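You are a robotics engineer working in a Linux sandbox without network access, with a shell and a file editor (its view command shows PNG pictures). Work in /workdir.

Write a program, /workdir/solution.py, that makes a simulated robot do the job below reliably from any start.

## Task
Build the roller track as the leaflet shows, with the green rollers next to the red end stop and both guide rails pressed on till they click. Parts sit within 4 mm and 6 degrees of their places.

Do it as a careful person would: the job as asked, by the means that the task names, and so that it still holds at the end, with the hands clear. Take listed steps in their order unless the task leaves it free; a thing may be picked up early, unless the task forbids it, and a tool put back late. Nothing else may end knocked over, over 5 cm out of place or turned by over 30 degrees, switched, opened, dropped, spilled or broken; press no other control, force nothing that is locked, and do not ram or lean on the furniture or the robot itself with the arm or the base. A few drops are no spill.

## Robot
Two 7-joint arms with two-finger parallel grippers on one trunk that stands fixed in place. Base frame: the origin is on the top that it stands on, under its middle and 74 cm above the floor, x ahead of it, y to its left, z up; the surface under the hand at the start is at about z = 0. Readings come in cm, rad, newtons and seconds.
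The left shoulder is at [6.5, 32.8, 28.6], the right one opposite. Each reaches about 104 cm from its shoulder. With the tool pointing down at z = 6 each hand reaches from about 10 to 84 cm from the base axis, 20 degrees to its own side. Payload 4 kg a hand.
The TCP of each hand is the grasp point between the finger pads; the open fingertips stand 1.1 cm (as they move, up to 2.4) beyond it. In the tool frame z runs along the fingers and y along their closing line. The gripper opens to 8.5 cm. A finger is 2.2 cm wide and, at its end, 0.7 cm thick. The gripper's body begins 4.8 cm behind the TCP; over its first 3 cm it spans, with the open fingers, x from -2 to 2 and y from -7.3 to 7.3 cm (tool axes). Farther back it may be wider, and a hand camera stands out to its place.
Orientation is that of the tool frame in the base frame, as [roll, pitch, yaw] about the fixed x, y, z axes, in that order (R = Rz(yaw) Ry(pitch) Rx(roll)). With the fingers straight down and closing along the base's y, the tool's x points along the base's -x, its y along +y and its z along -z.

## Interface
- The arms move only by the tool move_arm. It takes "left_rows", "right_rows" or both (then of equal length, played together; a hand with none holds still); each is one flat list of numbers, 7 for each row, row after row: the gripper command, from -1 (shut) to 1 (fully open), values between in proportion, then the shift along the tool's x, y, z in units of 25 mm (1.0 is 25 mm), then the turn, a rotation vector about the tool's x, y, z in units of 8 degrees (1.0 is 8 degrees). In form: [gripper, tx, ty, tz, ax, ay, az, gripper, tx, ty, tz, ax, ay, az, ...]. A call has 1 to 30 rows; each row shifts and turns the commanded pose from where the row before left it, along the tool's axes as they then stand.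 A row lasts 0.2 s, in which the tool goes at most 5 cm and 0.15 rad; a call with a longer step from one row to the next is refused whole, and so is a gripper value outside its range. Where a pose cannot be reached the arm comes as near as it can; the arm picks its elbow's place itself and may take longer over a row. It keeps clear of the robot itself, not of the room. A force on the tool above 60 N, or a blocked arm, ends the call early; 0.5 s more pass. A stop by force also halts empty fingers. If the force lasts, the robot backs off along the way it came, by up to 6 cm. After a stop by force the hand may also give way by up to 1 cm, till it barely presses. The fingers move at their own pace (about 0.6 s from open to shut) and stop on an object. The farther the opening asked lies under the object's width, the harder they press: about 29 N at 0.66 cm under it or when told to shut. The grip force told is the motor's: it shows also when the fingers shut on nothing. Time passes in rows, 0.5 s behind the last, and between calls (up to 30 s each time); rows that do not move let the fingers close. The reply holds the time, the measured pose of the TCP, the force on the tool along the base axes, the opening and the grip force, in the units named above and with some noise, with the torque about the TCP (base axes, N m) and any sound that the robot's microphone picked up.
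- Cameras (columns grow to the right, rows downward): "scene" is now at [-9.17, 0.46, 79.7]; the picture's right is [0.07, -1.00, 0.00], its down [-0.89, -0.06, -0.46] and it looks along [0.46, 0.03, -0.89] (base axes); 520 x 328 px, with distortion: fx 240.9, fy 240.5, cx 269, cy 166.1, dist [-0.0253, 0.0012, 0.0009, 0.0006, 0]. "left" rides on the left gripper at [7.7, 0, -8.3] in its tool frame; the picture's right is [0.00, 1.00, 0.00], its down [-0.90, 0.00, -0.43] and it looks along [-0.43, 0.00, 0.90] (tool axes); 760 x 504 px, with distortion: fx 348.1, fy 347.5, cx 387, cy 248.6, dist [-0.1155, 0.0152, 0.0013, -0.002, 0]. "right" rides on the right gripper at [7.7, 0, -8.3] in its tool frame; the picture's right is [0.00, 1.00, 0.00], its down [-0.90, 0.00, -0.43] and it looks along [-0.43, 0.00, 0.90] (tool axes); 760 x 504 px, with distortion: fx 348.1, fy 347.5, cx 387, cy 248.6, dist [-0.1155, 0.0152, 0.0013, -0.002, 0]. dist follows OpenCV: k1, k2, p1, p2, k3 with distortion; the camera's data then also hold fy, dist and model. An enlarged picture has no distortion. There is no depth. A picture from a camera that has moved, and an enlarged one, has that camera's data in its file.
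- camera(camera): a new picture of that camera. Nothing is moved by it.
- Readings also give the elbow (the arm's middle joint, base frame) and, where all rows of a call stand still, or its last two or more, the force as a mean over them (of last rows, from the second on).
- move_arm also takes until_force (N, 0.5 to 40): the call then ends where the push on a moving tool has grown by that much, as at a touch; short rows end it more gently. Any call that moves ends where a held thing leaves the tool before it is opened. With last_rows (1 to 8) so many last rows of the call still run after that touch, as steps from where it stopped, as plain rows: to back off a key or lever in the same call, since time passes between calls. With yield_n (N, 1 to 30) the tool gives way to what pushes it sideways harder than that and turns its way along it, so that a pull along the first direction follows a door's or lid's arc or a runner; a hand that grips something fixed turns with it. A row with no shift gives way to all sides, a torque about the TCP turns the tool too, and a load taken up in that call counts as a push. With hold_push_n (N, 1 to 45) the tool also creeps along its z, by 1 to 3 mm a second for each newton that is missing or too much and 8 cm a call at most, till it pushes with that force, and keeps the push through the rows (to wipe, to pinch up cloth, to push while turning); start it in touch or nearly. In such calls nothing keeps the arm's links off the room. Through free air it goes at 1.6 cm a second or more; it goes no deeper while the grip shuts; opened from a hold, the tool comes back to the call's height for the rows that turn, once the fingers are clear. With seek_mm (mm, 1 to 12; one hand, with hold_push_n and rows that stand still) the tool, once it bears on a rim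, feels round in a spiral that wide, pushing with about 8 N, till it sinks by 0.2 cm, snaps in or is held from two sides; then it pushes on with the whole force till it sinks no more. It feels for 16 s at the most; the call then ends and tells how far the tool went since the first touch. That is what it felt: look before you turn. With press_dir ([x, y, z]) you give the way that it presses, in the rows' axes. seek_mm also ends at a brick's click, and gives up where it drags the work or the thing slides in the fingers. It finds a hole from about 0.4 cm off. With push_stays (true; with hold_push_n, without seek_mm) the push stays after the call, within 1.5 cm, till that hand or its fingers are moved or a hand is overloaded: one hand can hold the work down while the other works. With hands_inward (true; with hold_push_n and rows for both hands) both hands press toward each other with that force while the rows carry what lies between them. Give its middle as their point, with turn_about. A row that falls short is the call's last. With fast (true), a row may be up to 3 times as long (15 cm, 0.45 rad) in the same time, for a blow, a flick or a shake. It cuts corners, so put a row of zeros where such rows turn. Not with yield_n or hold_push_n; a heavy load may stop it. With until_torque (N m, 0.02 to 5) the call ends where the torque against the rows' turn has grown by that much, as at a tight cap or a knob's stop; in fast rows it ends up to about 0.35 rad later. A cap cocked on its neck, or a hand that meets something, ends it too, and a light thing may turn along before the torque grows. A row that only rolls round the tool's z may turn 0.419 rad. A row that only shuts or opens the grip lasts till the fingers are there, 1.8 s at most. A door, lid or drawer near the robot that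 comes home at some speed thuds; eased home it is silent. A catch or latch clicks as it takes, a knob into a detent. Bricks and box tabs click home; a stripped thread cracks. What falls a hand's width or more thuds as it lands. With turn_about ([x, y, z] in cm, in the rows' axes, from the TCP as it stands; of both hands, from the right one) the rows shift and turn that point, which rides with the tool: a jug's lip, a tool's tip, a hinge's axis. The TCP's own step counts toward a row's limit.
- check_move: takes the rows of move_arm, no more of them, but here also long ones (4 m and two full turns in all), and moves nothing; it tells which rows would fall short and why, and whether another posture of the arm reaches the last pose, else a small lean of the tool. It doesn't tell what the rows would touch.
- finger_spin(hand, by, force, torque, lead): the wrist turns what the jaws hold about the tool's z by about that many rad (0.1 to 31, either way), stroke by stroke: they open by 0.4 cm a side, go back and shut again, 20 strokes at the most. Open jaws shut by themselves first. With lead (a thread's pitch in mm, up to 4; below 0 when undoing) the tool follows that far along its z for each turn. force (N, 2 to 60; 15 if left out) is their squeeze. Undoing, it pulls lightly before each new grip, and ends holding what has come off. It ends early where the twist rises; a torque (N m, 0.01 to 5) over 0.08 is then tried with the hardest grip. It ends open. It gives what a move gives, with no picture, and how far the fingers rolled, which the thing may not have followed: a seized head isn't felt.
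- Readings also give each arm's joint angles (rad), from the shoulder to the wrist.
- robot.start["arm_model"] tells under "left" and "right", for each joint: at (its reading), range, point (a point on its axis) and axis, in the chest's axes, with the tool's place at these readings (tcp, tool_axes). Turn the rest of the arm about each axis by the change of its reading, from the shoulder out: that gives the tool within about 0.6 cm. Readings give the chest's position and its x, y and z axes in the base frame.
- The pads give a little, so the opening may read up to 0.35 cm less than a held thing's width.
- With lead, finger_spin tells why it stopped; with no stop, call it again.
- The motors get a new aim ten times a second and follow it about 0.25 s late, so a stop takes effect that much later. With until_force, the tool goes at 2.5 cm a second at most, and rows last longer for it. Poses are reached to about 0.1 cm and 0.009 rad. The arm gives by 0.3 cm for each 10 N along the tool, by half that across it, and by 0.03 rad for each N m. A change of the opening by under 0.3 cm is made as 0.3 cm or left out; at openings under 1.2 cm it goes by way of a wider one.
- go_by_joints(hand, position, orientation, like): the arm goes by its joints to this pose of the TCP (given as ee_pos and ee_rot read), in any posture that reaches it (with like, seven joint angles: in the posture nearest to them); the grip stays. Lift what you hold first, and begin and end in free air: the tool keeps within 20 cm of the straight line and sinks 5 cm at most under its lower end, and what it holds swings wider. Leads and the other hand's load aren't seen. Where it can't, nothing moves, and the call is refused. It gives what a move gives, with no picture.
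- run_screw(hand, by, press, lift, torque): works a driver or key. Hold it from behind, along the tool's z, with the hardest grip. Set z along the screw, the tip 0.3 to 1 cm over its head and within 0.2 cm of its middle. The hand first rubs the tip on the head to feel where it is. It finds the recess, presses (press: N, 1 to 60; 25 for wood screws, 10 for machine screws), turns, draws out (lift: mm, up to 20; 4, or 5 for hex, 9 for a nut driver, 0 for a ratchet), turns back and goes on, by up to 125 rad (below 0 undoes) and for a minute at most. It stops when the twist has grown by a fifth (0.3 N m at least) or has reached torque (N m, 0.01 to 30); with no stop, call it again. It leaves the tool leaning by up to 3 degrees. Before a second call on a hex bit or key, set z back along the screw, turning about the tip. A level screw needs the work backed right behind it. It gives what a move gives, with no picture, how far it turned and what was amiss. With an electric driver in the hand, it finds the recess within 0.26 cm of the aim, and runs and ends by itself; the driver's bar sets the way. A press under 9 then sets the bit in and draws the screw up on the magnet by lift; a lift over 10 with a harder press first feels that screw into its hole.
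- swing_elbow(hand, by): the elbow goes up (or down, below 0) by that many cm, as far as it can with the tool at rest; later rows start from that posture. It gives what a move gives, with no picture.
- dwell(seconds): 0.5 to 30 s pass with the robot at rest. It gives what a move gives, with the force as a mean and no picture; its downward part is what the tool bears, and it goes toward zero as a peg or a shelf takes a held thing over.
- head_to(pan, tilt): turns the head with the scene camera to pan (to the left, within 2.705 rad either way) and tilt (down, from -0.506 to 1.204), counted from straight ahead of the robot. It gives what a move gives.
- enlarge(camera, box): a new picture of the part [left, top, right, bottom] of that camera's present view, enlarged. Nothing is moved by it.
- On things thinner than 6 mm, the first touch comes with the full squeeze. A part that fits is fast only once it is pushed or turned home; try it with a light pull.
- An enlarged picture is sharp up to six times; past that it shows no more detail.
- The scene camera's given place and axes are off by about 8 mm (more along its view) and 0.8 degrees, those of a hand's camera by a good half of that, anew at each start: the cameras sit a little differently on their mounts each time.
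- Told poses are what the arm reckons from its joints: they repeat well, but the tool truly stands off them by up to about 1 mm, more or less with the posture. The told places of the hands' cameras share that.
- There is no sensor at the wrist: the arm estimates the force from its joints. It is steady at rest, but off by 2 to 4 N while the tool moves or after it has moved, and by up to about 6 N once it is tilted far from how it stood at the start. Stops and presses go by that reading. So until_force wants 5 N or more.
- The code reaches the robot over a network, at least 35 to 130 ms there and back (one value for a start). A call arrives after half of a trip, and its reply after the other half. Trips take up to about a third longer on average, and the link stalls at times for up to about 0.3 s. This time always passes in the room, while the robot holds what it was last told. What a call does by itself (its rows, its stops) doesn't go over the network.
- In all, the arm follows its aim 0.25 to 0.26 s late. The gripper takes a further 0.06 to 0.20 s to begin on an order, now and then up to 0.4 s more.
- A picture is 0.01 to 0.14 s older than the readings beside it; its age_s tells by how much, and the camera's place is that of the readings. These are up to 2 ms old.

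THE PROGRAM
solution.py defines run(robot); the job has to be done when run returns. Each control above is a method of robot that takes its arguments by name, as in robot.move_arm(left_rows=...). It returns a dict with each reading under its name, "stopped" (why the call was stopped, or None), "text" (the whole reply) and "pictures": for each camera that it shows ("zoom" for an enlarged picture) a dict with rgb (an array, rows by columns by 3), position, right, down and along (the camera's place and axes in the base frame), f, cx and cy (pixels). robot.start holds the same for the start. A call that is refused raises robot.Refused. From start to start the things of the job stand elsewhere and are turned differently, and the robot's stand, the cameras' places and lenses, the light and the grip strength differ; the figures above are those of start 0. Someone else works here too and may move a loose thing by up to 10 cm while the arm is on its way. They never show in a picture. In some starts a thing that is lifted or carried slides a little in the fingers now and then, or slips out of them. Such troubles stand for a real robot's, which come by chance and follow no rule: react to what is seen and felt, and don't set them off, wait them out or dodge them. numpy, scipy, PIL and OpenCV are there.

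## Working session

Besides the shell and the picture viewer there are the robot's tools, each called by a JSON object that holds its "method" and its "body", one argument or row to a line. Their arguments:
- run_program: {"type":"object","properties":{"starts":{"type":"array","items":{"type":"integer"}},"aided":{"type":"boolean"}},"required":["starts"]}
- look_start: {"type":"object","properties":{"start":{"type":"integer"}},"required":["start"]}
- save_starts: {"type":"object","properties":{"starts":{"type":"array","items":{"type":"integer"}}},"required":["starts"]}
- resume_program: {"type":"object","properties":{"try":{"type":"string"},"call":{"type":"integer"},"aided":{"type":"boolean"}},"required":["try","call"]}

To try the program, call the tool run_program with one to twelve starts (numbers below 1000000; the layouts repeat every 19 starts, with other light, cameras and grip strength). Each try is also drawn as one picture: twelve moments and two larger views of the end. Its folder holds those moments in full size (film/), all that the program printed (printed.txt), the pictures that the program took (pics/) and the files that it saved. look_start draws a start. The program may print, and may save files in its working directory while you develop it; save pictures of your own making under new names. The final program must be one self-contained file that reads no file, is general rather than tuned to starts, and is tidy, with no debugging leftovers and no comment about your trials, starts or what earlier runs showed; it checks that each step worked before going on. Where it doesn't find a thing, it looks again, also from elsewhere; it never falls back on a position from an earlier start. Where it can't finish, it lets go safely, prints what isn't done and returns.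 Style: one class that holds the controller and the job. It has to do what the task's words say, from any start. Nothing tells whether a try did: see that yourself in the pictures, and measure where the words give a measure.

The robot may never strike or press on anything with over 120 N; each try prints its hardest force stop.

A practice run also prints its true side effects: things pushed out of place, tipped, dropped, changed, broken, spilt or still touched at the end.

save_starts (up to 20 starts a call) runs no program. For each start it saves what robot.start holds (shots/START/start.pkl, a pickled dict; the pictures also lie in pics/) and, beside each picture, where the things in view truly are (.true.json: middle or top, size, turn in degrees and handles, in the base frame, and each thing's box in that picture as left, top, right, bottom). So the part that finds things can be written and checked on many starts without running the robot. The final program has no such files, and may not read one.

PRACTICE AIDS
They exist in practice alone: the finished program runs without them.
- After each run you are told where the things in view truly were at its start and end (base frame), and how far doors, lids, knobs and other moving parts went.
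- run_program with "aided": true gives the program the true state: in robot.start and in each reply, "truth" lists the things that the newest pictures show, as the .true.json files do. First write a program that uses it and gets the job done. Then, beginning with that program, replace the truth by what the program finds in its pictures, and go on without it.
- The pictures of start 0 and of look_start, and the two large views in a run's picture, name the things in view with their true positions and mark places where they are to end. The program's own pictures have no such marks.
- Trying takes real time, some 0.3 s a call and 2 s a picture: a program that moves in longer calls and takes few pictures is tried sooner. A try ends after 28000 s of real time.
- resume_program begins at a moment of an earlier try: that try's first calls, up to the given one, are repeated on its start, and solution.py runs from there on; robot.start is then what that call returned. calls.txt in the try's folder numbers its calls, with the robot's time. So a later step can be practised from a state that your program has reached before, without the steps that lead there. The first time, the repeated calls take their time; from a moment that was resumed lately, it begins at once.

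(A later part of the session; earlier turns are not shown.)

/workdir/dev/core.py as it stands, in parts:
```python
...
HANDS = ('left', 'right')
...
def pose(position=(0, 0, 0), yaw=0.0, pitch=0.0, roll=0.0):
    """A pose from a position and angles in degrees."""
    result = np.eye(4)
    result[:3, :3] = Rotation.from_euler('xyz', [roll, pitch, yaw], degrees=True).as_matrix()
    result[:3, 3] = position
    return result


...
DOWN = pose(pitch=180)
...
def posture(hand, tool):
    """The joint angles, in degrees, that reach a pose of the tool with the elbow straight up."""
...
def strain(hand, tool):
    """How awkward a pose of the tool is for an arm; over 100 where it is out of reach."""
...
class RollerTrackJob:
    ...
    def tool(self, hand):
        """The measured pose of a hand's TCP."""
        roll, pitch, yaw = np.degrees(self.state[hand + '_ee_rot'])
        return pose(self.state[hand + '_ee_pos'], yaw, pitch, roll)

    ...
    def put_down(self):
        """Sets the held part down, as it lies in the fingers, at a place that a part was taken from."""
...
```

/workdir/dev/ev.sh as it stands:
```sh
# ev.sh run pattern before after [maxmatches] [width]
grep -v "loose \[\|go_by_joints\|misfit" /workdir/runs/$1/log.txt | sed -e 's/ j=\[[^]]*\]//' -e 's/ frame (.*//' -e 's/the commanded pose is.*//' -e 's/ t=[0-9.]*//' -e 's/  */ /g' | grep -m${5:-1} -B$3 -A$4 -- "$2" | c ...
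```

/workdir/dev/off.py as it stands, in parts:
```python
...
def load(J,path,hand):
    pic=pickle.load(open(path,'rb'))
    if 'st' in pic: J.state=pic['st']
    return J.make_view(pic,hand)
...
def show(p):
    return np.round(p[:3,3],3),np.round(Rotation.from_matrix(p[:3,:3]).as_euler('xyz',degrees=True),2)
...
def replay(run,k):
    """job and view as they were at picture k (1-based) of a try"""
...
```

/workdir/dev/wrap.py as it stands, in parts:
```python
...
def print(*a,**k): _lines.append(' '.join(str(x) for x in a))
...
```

{"method": "run_program", "body": {
  "starts": [3,4],
  "aided": true
}}

```text
start 3: the program ran to its end; ended at 622 s after 368 calls; force stops 0; side effects: track stop is still touched; picture: runs/021_start3/film.png
truly, at the start (base frame, cm): steel roller middle [32.5, 35.0, 2.6], turned 0.0 degrees; steel roller middle [44.5, 35.0, 2.6], turned 0.0 degrees; steel roller middle [32.5, -29.5, 2.6], turned 0.0 degrees; steel roller middle [44.5, -29.5, 2.6], turned 0.0 degrees; green brake roller middle [38.8, 32.2, 2.6], turned -9.0 degrees; green brake roller middle [38.5, -29.5, 2.6], turned 0.0 degrees; end stop middle [26.5, 35.0, 3.7], turned 0.0 degrees; guide rail middle [33.5, -14.5, 2.3], turned 0.0 degrees; guide rail middle [33.5, -18.9, 2.3], turned 0.0 degrees; brown work board middle [32.5, 5.0, 0.9], turned -90.0 degrees; track frame middle [32.5, 15.0, 4.1], turned 0.0 degrees; leaflet middle [59.9, 8.0, 13.3], turned -90.0 degrees
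truly, at the end (base frame, cm): steel roller middle [34.7, 14.9, 4.6], turned 0.0 degrees; steel roller middle [30.2, 14.9, 4.6], turned 0.0 degrees; steel roller middle [25.9, 15.0, 4.6], turned 0.0 degrees; steel roller middle [21.5, 15.0, 4.6], turned 0.0 degrees; green brake roller middle [39.0, 14.9, 4.6], turned 0.0 degrees; green brake roller middle [43.5, 14.9, 4.6], turned 0.0 degrees; end stop middle [37.9, 0.0, 18.0], turned -89.0 degrees; guide rail middle [33.5, -14.5, 2.3], turned 0.0 degrees; guide rail middle [33.5, -18.9, 2.3], turned 0.0 degrees; brown work board middle [32.5, 5.0, 0.9], turned -90.0 degrees; leaflet middle [59.9, 8.0, 13.3], turned -90.0 degrees; track frame middle [32.5, 14.9, 4.1], turned 0.0 degrees; bundle of card pads middle [60.6, 57.0, 1.4], turned -87.0 degrees; orange t-shirt middle [59.7, -34.8, 4.0], its own corners (two of the hem, then the upper outer ends) [[55.3, -35.4, 0.6], [59.8, -35.5, 0.5], [65.2, -42.5, 0.5], [58.4, -23.7, 0.5]], the middle of its top edge [64.4, -33.2, 0.6], 19% lying open; white clothes tub middle [59.9, -34.0, 3.8], turned -90.0 degrees
Setback: forced steel
Setback: forced steel
Setback: forced steel
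Setback: forced steel
Setback: forced green
Setback: forced green
Setback: forced stop
Setback: it found no way there; nothing moved
Setback: it found no way there; nothing moved
Setback: it found no way there; nothing moved
Setback: it found no way there; nothing moved
Setback: it found no way there; nothing moved
Setback: it found no way there; nothing moved
Setback: it found no way there; nothing moved
Giving up: it has been tried too often
Setback: it found no way there; nothing moved
Setback: it found no way there; nothing moved
Setback: it found no way there; nothing moved
Giving up: it has been tried too often
Not done: end stop of step 7, guide rail of step 8, guide rail of step 9
calls 358 pics 97 t 620.8 cpu 161 maxelb 35.7

start 4: the program ran to its end; ended at 938 s after 433 calls; force stops 0; side effects: track stop is still touched; picture: runs/021_start4/film.png
truly, at the start (base frame, cm): steel roller middle [32.5, 35.0, 2.6], turned 0.0 degrees; steel roller middle [44.5, 35.0, 2.6], turned 0.0 degrees; steel roller middle [32.5, -29.5, 2.6], turned 0.0 degrees; steel roller middle [44.5, -29.5, 2.6], turned 0.0 degrees; green brake roller middle [38.5, 35.0, 2.6], turned 0.0 degrees; green brake roller middle [38.5, -29.5, 2.6], turned 0.0 degrees; end stop middle [26.5, 35.0, 3.7], turned 0.0 degrees; guide rail middle [33.5, -14.5, 2.3], turned 0.0 degrees; guide rail middle [33.5, -18.9, 2.3], turned 0.0 degrees; leaflet middle [60.1, 7.4, 13.3], turned -90.0 degrees; brown work board middle [32.5, 5.0, 0.9], turned -90.0 degrees; track frame middle [32.5, 15.0, 4.1], turned 0.0 degrees; bundle of card pads middle [60.6, 57.0, 1.4], turned -87.0 degrees; orange t-shirt middle [59.7, -34.7, 4.0], its own corners (two of the hem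, then the upper outer ends) [[55.3, -35.4, 0.6], [59.8, -35.5, 0.5], [65.2, -42.5, 0.5], [58.4, -23.7, 0.5]], the middle of its top edge [64.4, -33.2, 0.6], 19% lying open; white clothes tub middle [59.9, -34.0, 3.8], turned -90.0 degrees
truly, at the end (base frame, cm): steel roller middle [34.6, 14.9, 4.6], turned 0.0 degrees; steel roller middle [30.3, 14.9, 4.6], turned 0.0 degrees; steel roller middle [25.9, 14.9, 4.6], turned 0.0 degrees; steel roller middle [21.4, 14.9, 4.6], turned -180.0 degrees; green brake roller middle [39.0, 14.9, 4.6], turned 0.0 degrees; green brake roller middle [43.5, 14.9, 4.6], turned 0.0 degrees; end stop middle [38.0, -0.1, 18.0], turned -91.0 degrees; guide rail middle [33.5, -14.5, 2.3], turned 0.0 degrees; guide rail middle [33.5, -18.9, 2.3], turned 0.0 degrees; brown work board middle [32.5, 5.0, 0.9], turned -90.0 degrees; leaflet middle [60.1, 7.4, 13.3], turned -90.0 degrees; track frame middle [32.5, 14.9, 4.1], turned 0.0 degrees; bundle of card pads middle [60.6, 57.0, 1.4], turned -87.0 degrees; orange t-shirt middle [59.7, -34.7, 4.0], its own corners (two of the hem, then the upper outer ends) [[55.3, -35.4, 0.6], [59.8, -35.5, 0.5], [65.2, -42.5, 0.5], [58.4, -23.7, 0.5]], the middle of its top edge [64.4, -33.2, 0.6], 19% lying open; white clothes tub middle [59.9, -34.0, 3.8], turned -90.0 degrees
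back: forced steel
Setback: forced steel
Setback: forced steel
Setback: the fingers do not get round the steel roller
Setback: the steel roller is not where it was
Setback: forced steel
Setback: forced green
Setback: forced green
Setback: forced stop
Setback: the end stop is not where it was
Setback: the end stop is not where it was
Setback: it found no way there; nothing moved
Setback: it found no way there; nothing moved
Setback: it found no way there; nothing moved
Setback: it found no way there; nothing moved
Setback: it found no way there; nothing moved
Giving up: it has been tried too often
Setback: it found no way there; nothing moved
Setback: it found no way there; nothing moved
Setback: it found no way there; nothing moved
Giving up: it has been tried too often
Not done: end stop of step 7, guide rail of step 8, guide rail of step 9
calls 425 pics 111 t 936.4 cpu 472 maxelb 44.3
```

```bash
cd /workdir; grep -n -B22 -A6 -m1 "found no way" runs/021_start3/log.txt | cut -c1-230; tail -25 runs/021_start3/calls.txt | cut -c1-260
```

```text
536-      stop (43.28 22.38 6.52 | -89.7 11.6 85.5) share 1.10 col 1.00 ok
537-      TRUTH end stop (43.3, 22.4, 9.9) -91.0 89 (7.9, 11.9)
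538-  [338] PIC 95 left (42.97 19.15 12.00 | 0.3 11.4 85.5)
539-      inhand (-3.65 -1.46 0.02 | 90.0 -0.3 -0.1) at (43.26 22.42 9.84 | -89.8 11.6 85.2) sh [1.0, 1.0, 1.0] frame (32.52 14.94 1.19 | -0.0 -0.0 0.1)
540-  [339] t=568.7 go_by_joints left (36.18 9.54 15.80 | 0.4 5.7 43.0) F[0.4, 1.6, 0.5] o=5.04 g=33.3 j=[31, 22, -1, 110, -6, 49, 107]
541-  [340] t=570.4 go_by_joints left (29.35 0.00 19.45 | 0.1 -0.2 0.4) F[1.5, 1.6, 0.6] o=5.04 g=32.6 j=[53, 20, -2, 104, 1, 55, 123]
542-  [341] t=576.4 go_by_joints left (30.61 0.30 19.32 | -11.5 0.2 90.1) F[0.7, 1.0, 1.6] o=5.04 g=32.8 j=[61, 17, 1, 110, 13, 47, 21]
543-  [342] t=581.4 go_by_joints left (31.87 0.49 19.23 | -22.5 -0.1 -179.6) F[1.3, -0.9, 3.3] o=5.04 g=32.7 j=[59, 34, 0, 84, 10, 80, -63]
544-  [343] t=585.0 go_by_joints left (33.14 0.80 19.09 | -33.6 -0.2 -89.6) F[0.9, -3.1, 1.6] o=5.04 g=32.7 j=[36, 40, 1, 79, -19, 88, -120]
545-  [344] t=588.7 go_by_joints left (34.31 1.04 18.98 | -44.9 0.1 0.3) F[0.1, -1.7, -0.2] o=5.04 g=32.4 j=[20, 19, 1, 130, -77, 43, -133]
546-      TRUTH end stop (37.9, 0.0, 18.0) -89.0 44 (15.5, 20.5)
547-  [345] PIC 96 left (34.31 1.04 18.98 | -44.9 0.1 0.3)
548-      inhand (-3.67 -1.52 0.01 | 90.0 -0.4 0.4) at (38.00 -0.02 17.94 | -134.9 -0.5 0.3) sh [1.0, 0.95, 0.95] frame (32.52 14.94 1.19 | -0.0 -0.0 0.1)
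549-  [347] t=593.0 go_by_joints right (39.94 -31.80 25.84 | -15.0 0.0 -119.9) F[0.8, -1.2, -1.8] o=3.79 g=0.1 j=[-4, 17, 0, 97, -6, 79, 66]
550-  [348] t=595.1 go_by_joints right (39.78 -19.67 25.68 | -30.1 0.4 -149.6) F[3.2, -0.1, -0.3] o=3.79 g=0.1 j=[-1, 19, -1, 100, -26, 77, 40]
551-  [349] t=597.4 go_by_joints right (39.76 -7.55 25.54 | -45.1 0.4 -179.6) F[2.0, -1.2, -0.1] o=3.79 g=0.0 j=[5, 15, 0, 118, -56, 57, 31]
552-  [351] t=601.4 move_arm right (39.71 -1.85 19.94 | -45.1 0.3 -179.5) F[2.9, -0.3, -1.7] o=3.79 g=0.0 j=[11, 23, -4, 120, -67, 45, 39]
553-  [355] t=608.5 go_by_joints left (36.22 19.13 25.13 | -30.0 0.0 -89.6) F[1.2, -1.8, 1.6] o=6.43 g=0.0 j=[17, 27, 0, 88, -8, 92, -104]
554-  [356] t=613.4 go_by_joints left (38.13 31.55 25.56 | -15.0 0.0 -179.7) F[1.0, 0.0, 3.6] o=6.43 g=0.0 j=[15, 7, 0, 110, 15, 66, -23]
555-  [357] t=620.8 go_by_joints left (39.97 43.96 26.00 | 0.1 0.0 89.8) F[-0.1, -0.3, 1.8] o=6.43 g=0.0 j=[-17, 9, 0, 104, 0, 65, 108]
556-  [358] PIC 97 right (39.72 -1.84 19.91 | -45.0 0.4 -179.5)
557-      inhand (-1.80 0.01 2.66 | -0.1 -0.4 -0.2) at (37.93 0.04 18.01 | -44.9 0.8 -179.6) sh [0.95, 0.98, 0.98] frame (32.51 14.94 1.22 | -0.1 -0.1 0.3)
558:Setback: it found no way there; nothing moved
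559-Setback: it found no way there; nothing moved
560-Setback: it found no way there; nothing moved
561-Setback: it found no way there; nothing moved
562-Setback: it found no way there; nothing moved
563-Setback: it found no way there; nothing moved
564-Setback: it found no way there; nothing moved
334 564.3 s move_arm
335 564.3 s camera
336 565.9 s move_arm
337 566.7 s move_arm
338 566.7 s camera
339 568.7 s go_by_joints
340 570.4 s go_by_joints
341 576.4 s go_by_joints
342 581.4 s go_by_joints
343 585.0 s go_by_joints
344 588.7 s go_by_joints
345 588.8 s camera
346 590.2 s move_arm
347 593.0 s go_by_joints
348 595.1 s go_by_joints
349 597.4 s go_by_joints
350 598.3 s move_arm
351 601.4 s move_arm
352 602.6 s move_arm
353 603.8 s move_arm
354 605.1 s move_arm
355 608.5 s go_by_joints
356 613.4 s go_by_joints
357 620.8 s go_by_joints
358 621.0 s camera
```

View /workdir/runs/021_start3/film.png

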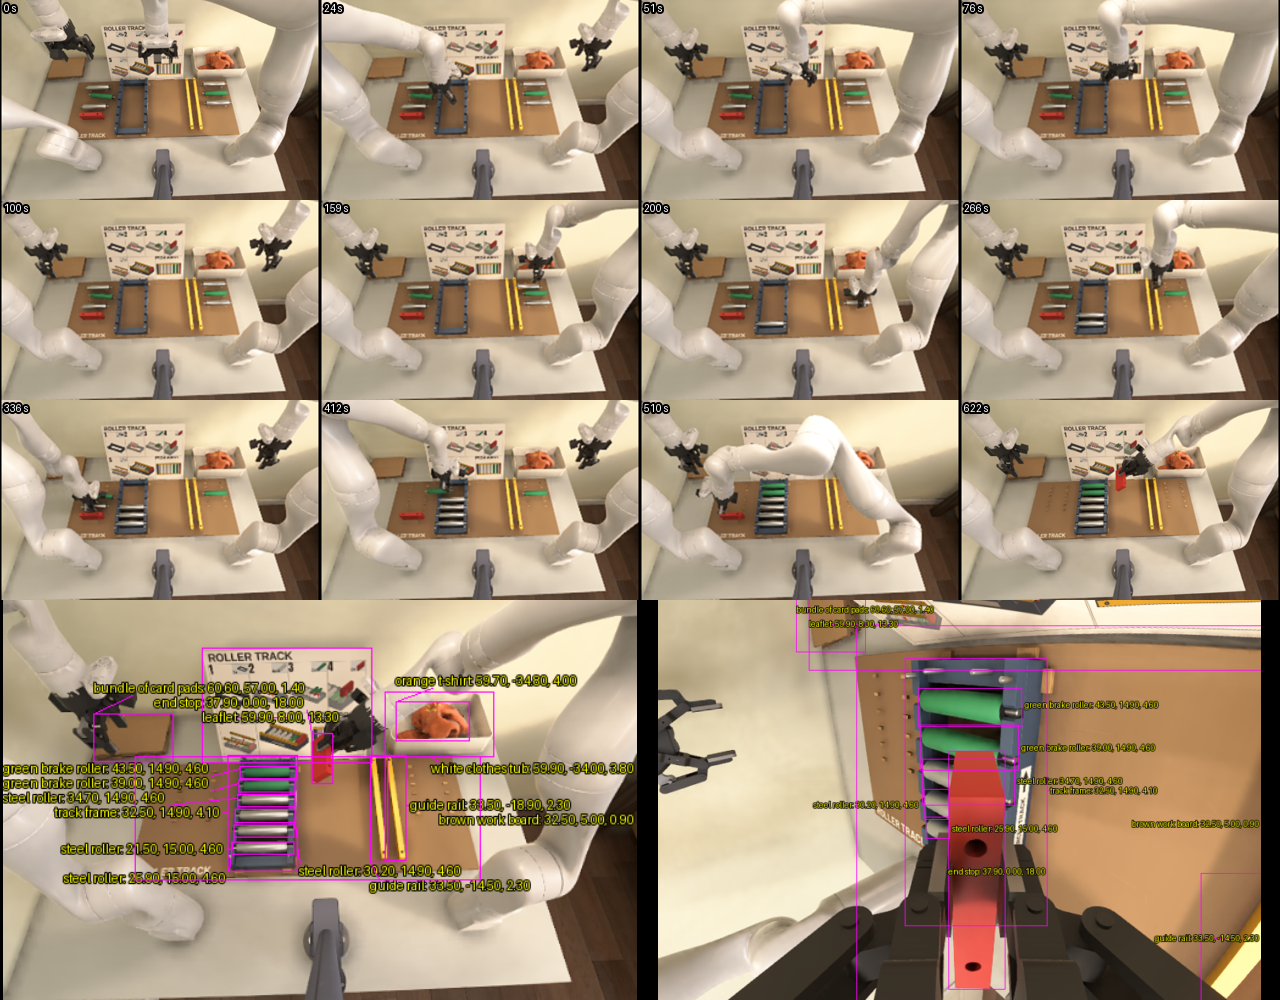

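```bash
cd /workdir/dev; cat > t23.py <<'E'
from off import *
J,v=replay('021_start3',97)
J.aim={h:J.tool(h) for h in HANDS}
J.home['stop']=pose((26.5,35,3.7),-90)
def sw(hand,t):
    print(np.round(t[:3,3],1),show(t@DOWN)[1],np.round(posture(hand,t)),round(strain(hand,t),1)); J.aim[hand]=t
J.swing_to=sw; J.lift=lambda *a:None; J.lower=lambda *a:None; J.let_go=lambda:None
print(np.round(posture('right',J.aim['right'])), np.degrees(J.state['right_joint angles']).round())
J.put_down()
import pickle
s=pickle.load(open('/workdir/shots/0/start.pkl','rb'))
for h in HANDS: print([np.degrees(j['range']).round().tolist() for j in s['arm_model'][h]['joints']] if 'joints' in s['arm_model'][h] else s['arm_model'][h].keys())
E
OMP_NUM_THREADS=1 python3 t23.py
```

```text
[ 15.  23.   0. 121. -69.  47.  40.] [ 11.  23.  -5. 121. -68.  45.  39.]
[35.3  9.9 17.6] [-30.01   0.27 150.39] [ 54.  21.   0. 117. -13.  12. -71.] 17.9
[30.9 21.6 15.3] [-1.5000e+01  1.0000e-01  1.2022e+02] [  71.   39.    0.   81.   13.   49. -138.] 6.4
[26.5 33.3 13. ] [ 0.  -0.1 90. ] [  73.   64.    0.   30.   -0.   85. -163.] 102.7
dict_keys(['at', 'range', 'point', 'axis', 'slides', 'tcp', 'tool_axes'])
dict_keys(['at', 'range', 'point', 'axis', 'slides', 'tcp', 'tool_axes'])
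```

```bash
cd /workdir; sh dev/ev.sh 021_start4 "fingers do not get" 16 42 1 150; echo ......; sh dev/ev.sh 021_start4 "forced stop" 2 62 1 150
```

```text
Setback: forced steel
STEP 2 steel t 328.2
 SURVEY (np.float64(26.66),) {'fallen': 'steel'}
 TRUTH steel roller (41.6, 30.7, 2.6) 0 7 (1.1, 4.1)
 [152] PIC 43 left (26.95 23.66 20.97 | -0.1 0.0 90.0)
 [154] PIC 44 left (38.99 29.68 20.97 | -0.0 -0.0 89.9)
 steel (41.53 30.76 2.61 | 0.0 0.0 90.4) share 0.83 col 0.99 ok
 take left steel (41.53 30.76 2.61 | 0.0 0.0 90.4) grip (-3.00 0.00 1.50 | 0.0 -0.0 0.0) open 4.199999999999999 cost 3.2 
 [156] move_arm left (41.56 27.78 11.57 | -0.1 -0.1 90.5) F[2.1, -1.7, 1.2] o=8.51 g=0.2
 [158] PIC 45 left (41.57 27.78 11.58 | -0.1 -0.1 90.5)
 steel (41.56 30.73 2.61 | -0.0 -0.0 90.3) share 1.06 col 0.97 ok
 [161] move_arm left (41.58 27.75 5.01 | -0.0 -0.1 90.4) F[1.6, 0.1, 2.3] o=4.22 g=0.0 TOUCH
 [162] PIC 46 left (41.58 27.75 5.01 | -0.0 -0.1 90.4)
 steel (41.52 30.74 2.64 | -0.0 -0.0 90.2) share 1.06 col 0.96 ok
 [167] move_arm left (41.15 30.78 8.40 | -0.1 -0.1 90.5) F[1.0, 0.9, 0.9] o=0.0 g=34.0
 [168] move_arm left (41.29 30.77 6.36 | -0.1 -0.0 90.5) F[0.1, -0.2, 1.2] o=0.0 g=33.3 TOUCH
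Setback: the fingers do not get round the steel roller
STEP 2 steel t 364.5
 SURVEY (np.float64(30.8),) {'fallen': 'steel'}
 [174] PIC 47 left (26.96 27.78 21.01 | -0.1 -0.0 90.0)
 [176] PIC 48 left (38.99 33.87 20.97 | 0.1 0.0 90.1)
 steel (41.44 30.80 2.62 | -0.0 -0.0 90.3) share 0.78 col 1.00 ok
 steel (32.65 35.44 1.79 | 0.1 -2.8 90.8) share 0.67 col 1.00 ok
 green (38.55 35.03 2.60 | -0.0 -0.0 90.0) share 0.68 col 1.00 ok
 stop (26.48 34.98 3.68 | 0.0 -0.0 90.2) share 0.99 col 1.00 ok
 take left steel (41.44 30.80 2.62 | -0.0 -0.0 90.3) grip (-4.60 0.00 1.50 | 0.0 -0.0 0.0) open 4.199999999999999 cost 6.2 
 [178] move_arm left (41.42 26.19 11.60 | -0.0 0.0 90.0) F[-0.4, 0.3, 2.2] o=8.48 g=0.0
 [180] PIC 49 left (41.40 26.19 11.58 | -0.0 0.0 90.0)
 steel (41.40 30.73 2.61 | -0.0 -0.0 90.1) share 1.04 col 0.97 ok
 [182] move_arm left (41.37 26.11 4.02 | 0.0 -0.1 90.0) F[-0.1, -0.8, 0.4] o=4.19 g=0.1
 [183] PIC 50 left (41.37 26.11 4.02 | 0.0 -0.1 90.0)
 steel (41.38 30.74 2.63 | -0.0 -0.0 90.1) share 1.03 col 0.99 ok
 TRUTH steel roller (41.4, 30.7, 9.2) 0 4 (7.8, 10.7)
 [186] PIC 51 left (41.38 26.13 10.73 | 0.0 0.1 90.1)
 inhand (-4.59 -0.04 1.35 | -0.0 -0.5 0.2) at (41.35 30.71 9.34 | 0.0 0.6 89.9) sh [0.93, 0.95, 0.95]
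 TRUTH steel roller (30.3, 15.0, 9.3) 0 4 (7.7, 10.8)
 [189] PIC 52 left (30.31 10.35 10.69 | 0.0 -0.4 90.2)
 inhand (-4.59 -0.04 1.36 | -0.0 -0.3 0.3) at (30.27 14.94 9.34 | 0.0 -0.1 89.9) sh [0.95, 0.89, 0.89]
 TRUTH steel roller (30.3, 15.0, 7.8) 0 4 (6.3, 9.3)
 [191] PIC 53 left (30.30 10.32 9.24 | 0.0 -0.4 90.7)
 inhand (-4.59 -0.04 1.35 | -0.0 -0.3 0.2) at (30.22 14.91 7.89 | 0.0 -0.1 90.4) sh [0.77, 0.89, 0.89]
 [192] move_arm left (30.35 10.32 6.06 | 0.0 -0.3 90.7) F[-0.1, 0.1, 0.7] o=2.75 g=42.8 TOUCH
 TRUTH steel roller (30.3, 15.0, 4.6) 0 3 (3.1, 6.1)
 [193] PIC 54 left (30.35 10.32 6.06 | 0.0 -0.3 90.7)
 inhand (-4.61 -0.04 1.36 | -0.0 -0.4 0.2) at (30.27 14.93 4.69 | 0.0 0.1 90.6) sh [0.81, 0.89, 0.89]
 [196] PIC 55 left (30.29 10.36 15.07 | -0.1 -0.2 90.7)
 steel (30.27 15.09 4.47 | 0.0 -0.8 90.6) share 0.88 col 1.00 ok
STEP 3 steel t 419.6
 take left steel (32.65 35.44 1.79 | 0.0 -2.8 90.8) grip (0.00 0.00 1.50 | 0.0 -15.0 0.0) open 3.4 cost 39.8 
 [199] move_arm left (32.64 35.02 10.75 | 0.1 -17.8 90.8) F[0.3, -0.8, 1.1] o=3.55 g=0.1
 [201] PIC 56 left (32.66 35.01 10.78 | 0.1 -17.8 90.8)
 steel (32.53 35.39 1.86 | 0.0 -2.9 89.9) share 0.62 col 0.99 ok
 [203] move_arm left (32.54 35.19 3.77 | 0.0 -17.8 90.0) F[0.3, -0.3, 1.5] o=3.17 g=0.1 TOUCH
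 [204] PIC 57 left (32.54 35.19 3.77 | 0.0 -17.8 90.0)
 steel (32.53 35.72 1.92 | 0.0 -3.0 90.5) share 0.52 col 0.99 NO
Setback: the steel roller is not where it was
STEP 3 steel t 432.5
 SURVEY (np.float64(35.19),) {'fallen': 'steel'}
 [208] PIC 58 left (27.03 32.18 20.96 | -0.2 -0.1 90.2)
......
 inhand (0.11 0.01 2.70 | 0.1 22.2 0.2) at (26.53 34.96 10.37 | -0.3 -0.2 -90.1) sh [0.99, 1.0, 1.0]
 DROP stop share 0.73 (42.61 18.94 13.74 | -0.2 22.1 -90.1)
Setback: forced stop
STEP 6 stop t 709.2
 SURVEY (np.float64(18.94),) {'fallen': 'stop'}
 TRUTH end stop (41.5, 25.4, 5.0) -90.0 98 (1.2, 8.7)
 [365] PIC 99 left (26.95 15.93 20.99 | -0.1 0.0 89.9)
 [367] PIC 100 left (39.04 22.01 20.98 | 0.1 0.3 89.9)
 stop (41.13 25.07 5.96 | 90.7 30.4 106.2) share 0.56 col 1.00 ok
 take left stop (41.13 25.07 5.96 | -90.7 -30.4 -73.8) grip (-3.70 -1.50 0.00 | 90.0 0.0 -0.0) open 6.4 cost -17.4 SIDE
 [370] move_arm left (39.10 32.53 11.83 | -0.7 -30.5 -73.9) F[-0.2, -1.3, 2.5] o=8.51 g=0.1
 [372] PIC 101 left (39.10 32.53 11.82 | -0.7 -30.5 -73.9)
 stop (42.05 24.13 5.89 | -90.7 -30.5 -71.9) share 0.29 col 0.87 NO
Setback: the end stop is not where it was
STEP 6 stop t 765.4
 SURVEY (np.float64(32.53),) {'fallen': 'stop'}
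 [377] PIC 102 left (26.96 29.56 21.03 | 0.1 0.1 90.2)
 [379] PIC 103 left (39.06 35.54 21.02 | 0.3 0.1 90.2)
 stop (41.38 25.48 5.52 | 92.9 31.2 106.7) share 0.82 col 1.00 ok
 take left stop (41.38 25.48 5.52 | -92.9 -31.2 -73.3) grip (-3.70 -1.50 0.00 | 90.0 0.0 -0.0) open 6.4 cost -16.1 SIDE
 [382] move_arm left (39.57 33.17 11.23 | -2.9 -31.1 -73.5) F[-0.4, -0.1, 2.9] o=8.51 g=0.0
 [384] PIC 104 left (39.54 33.13 11.34 | -2.9 -31.1 -73.5)
 stop (41.72 24.97 5.43 | -92.9 -31.2 -72.0) share 0.45 col 0.95 NO
Setback: the end stop is not where it was
STEP 6 stop t 819.8
 SURVEY (np.float64(33.13),) {'fallen': 'stop'}
 [389] PIC 105 left (27.00 30.13 20.97 | -0.0 0.2 89.8)
 [391] PIC 106 left (38.99 36.21 20.94 | 0.2 0.3 89.8)
 stop (41.48 25.46 5.14 | 96.7 29.9 107.2) share 0.81 col 1.00 ok
 take left stop (41.48 25.46 5.14 | -96.7 -29.9 -72.8) grip (-3.70 -1.50 0.00 | 90.0 0.0 -0.0) open 6.4 cost -13.8 SIDE
 [394] move_arm left (40.18 33.08 10.98 | -6.5 -29.9 -72.9) F[0.9, -0.1, 2.4] o=8.51 g=0.1
 [396] PIC 107 left (40.18 33.09 11.02 | -6.5 -29.9 -72.9)
 stop (41.55 25.46 5.05 | -96.7 -29.9 -72.1) share 0.91 col 0.96 ok
 [398] move_arm left (40.48 29.20 4.44 | -6.5 -29.9 -72.4) F[0.3, 0.4, 2.9] o=6.4 g=0.0
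 [399] PIC 108 left (40.48 29.20 4.44 | -6.5 -29.9 -72.4)
 stop (41.57 25.42 5.01 | -96.7 -29.8 -72.1) share 1.02 col 0.96 ok
 TRUTH end stop (41.5, 25.5, 11.6) -90.0 97 (7.9, 15.4)
 [402] PIC 109 left (40.45 29.26 11.15 | -6.8 -29.7 -72.1)
 inhand (-3.68 -1.48 -0.03 | 90.1 0.2 -0.6) at (41.53 25.48 11.65 | -96.9 -29.0 -72.0) sh [0.92, 0.9, 0.9]
 TRUTH end stop (38.0, -0.1, 18.0) -91.0 137 (15.5, 20.4)
 [410] PIC 110 left (34.34 1.03 19.05 | -45.1 -0.4 0.2)
 inhand (-3.71 -1.53 -0.05 | 90.1 0.2 -0.7) at (38.04 -0.03 17.92 | -135.2 0.2 -0.1) sh [0.9, 0.98, 0.98]
 [418] move_arm right (39.70 -1.92 19.93 | -44.7 -0.2 179.6) F[-2.4, 2.5, -0.2] o=3.81 g=0.0
 [425] PIC 111 right (39.70 -2.01 19.90 | -44.7 -0.2 179.6)
 inhand (-1.76 0.02 2.71 | -0.2 -0.2 0.2) at (37.96 -0.07 17.98 | -44.5 -0.1 179.3) sh [0.98, 0.95, 0.95]
Setback: it found no way there; nothing moved
Setback: it found no way there; nothing moved
Setback: it found no way there; nothing moved
Setback: it found no way there; nothing moved
Setback: it found no way there; nothing moved
Giving up: it has been tried too often
Setback: it found no way there; nothing moved
Setback: it found no way there; nothing moved
Setback: it found no way there; nothing moved
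Giving up: it has been tried too often
Not done: end stop of step 7, guide rail of step 8, guide rail of step 9
calls 425 pics 111 t 936.4 cpu 472 maxelb 44.3
```

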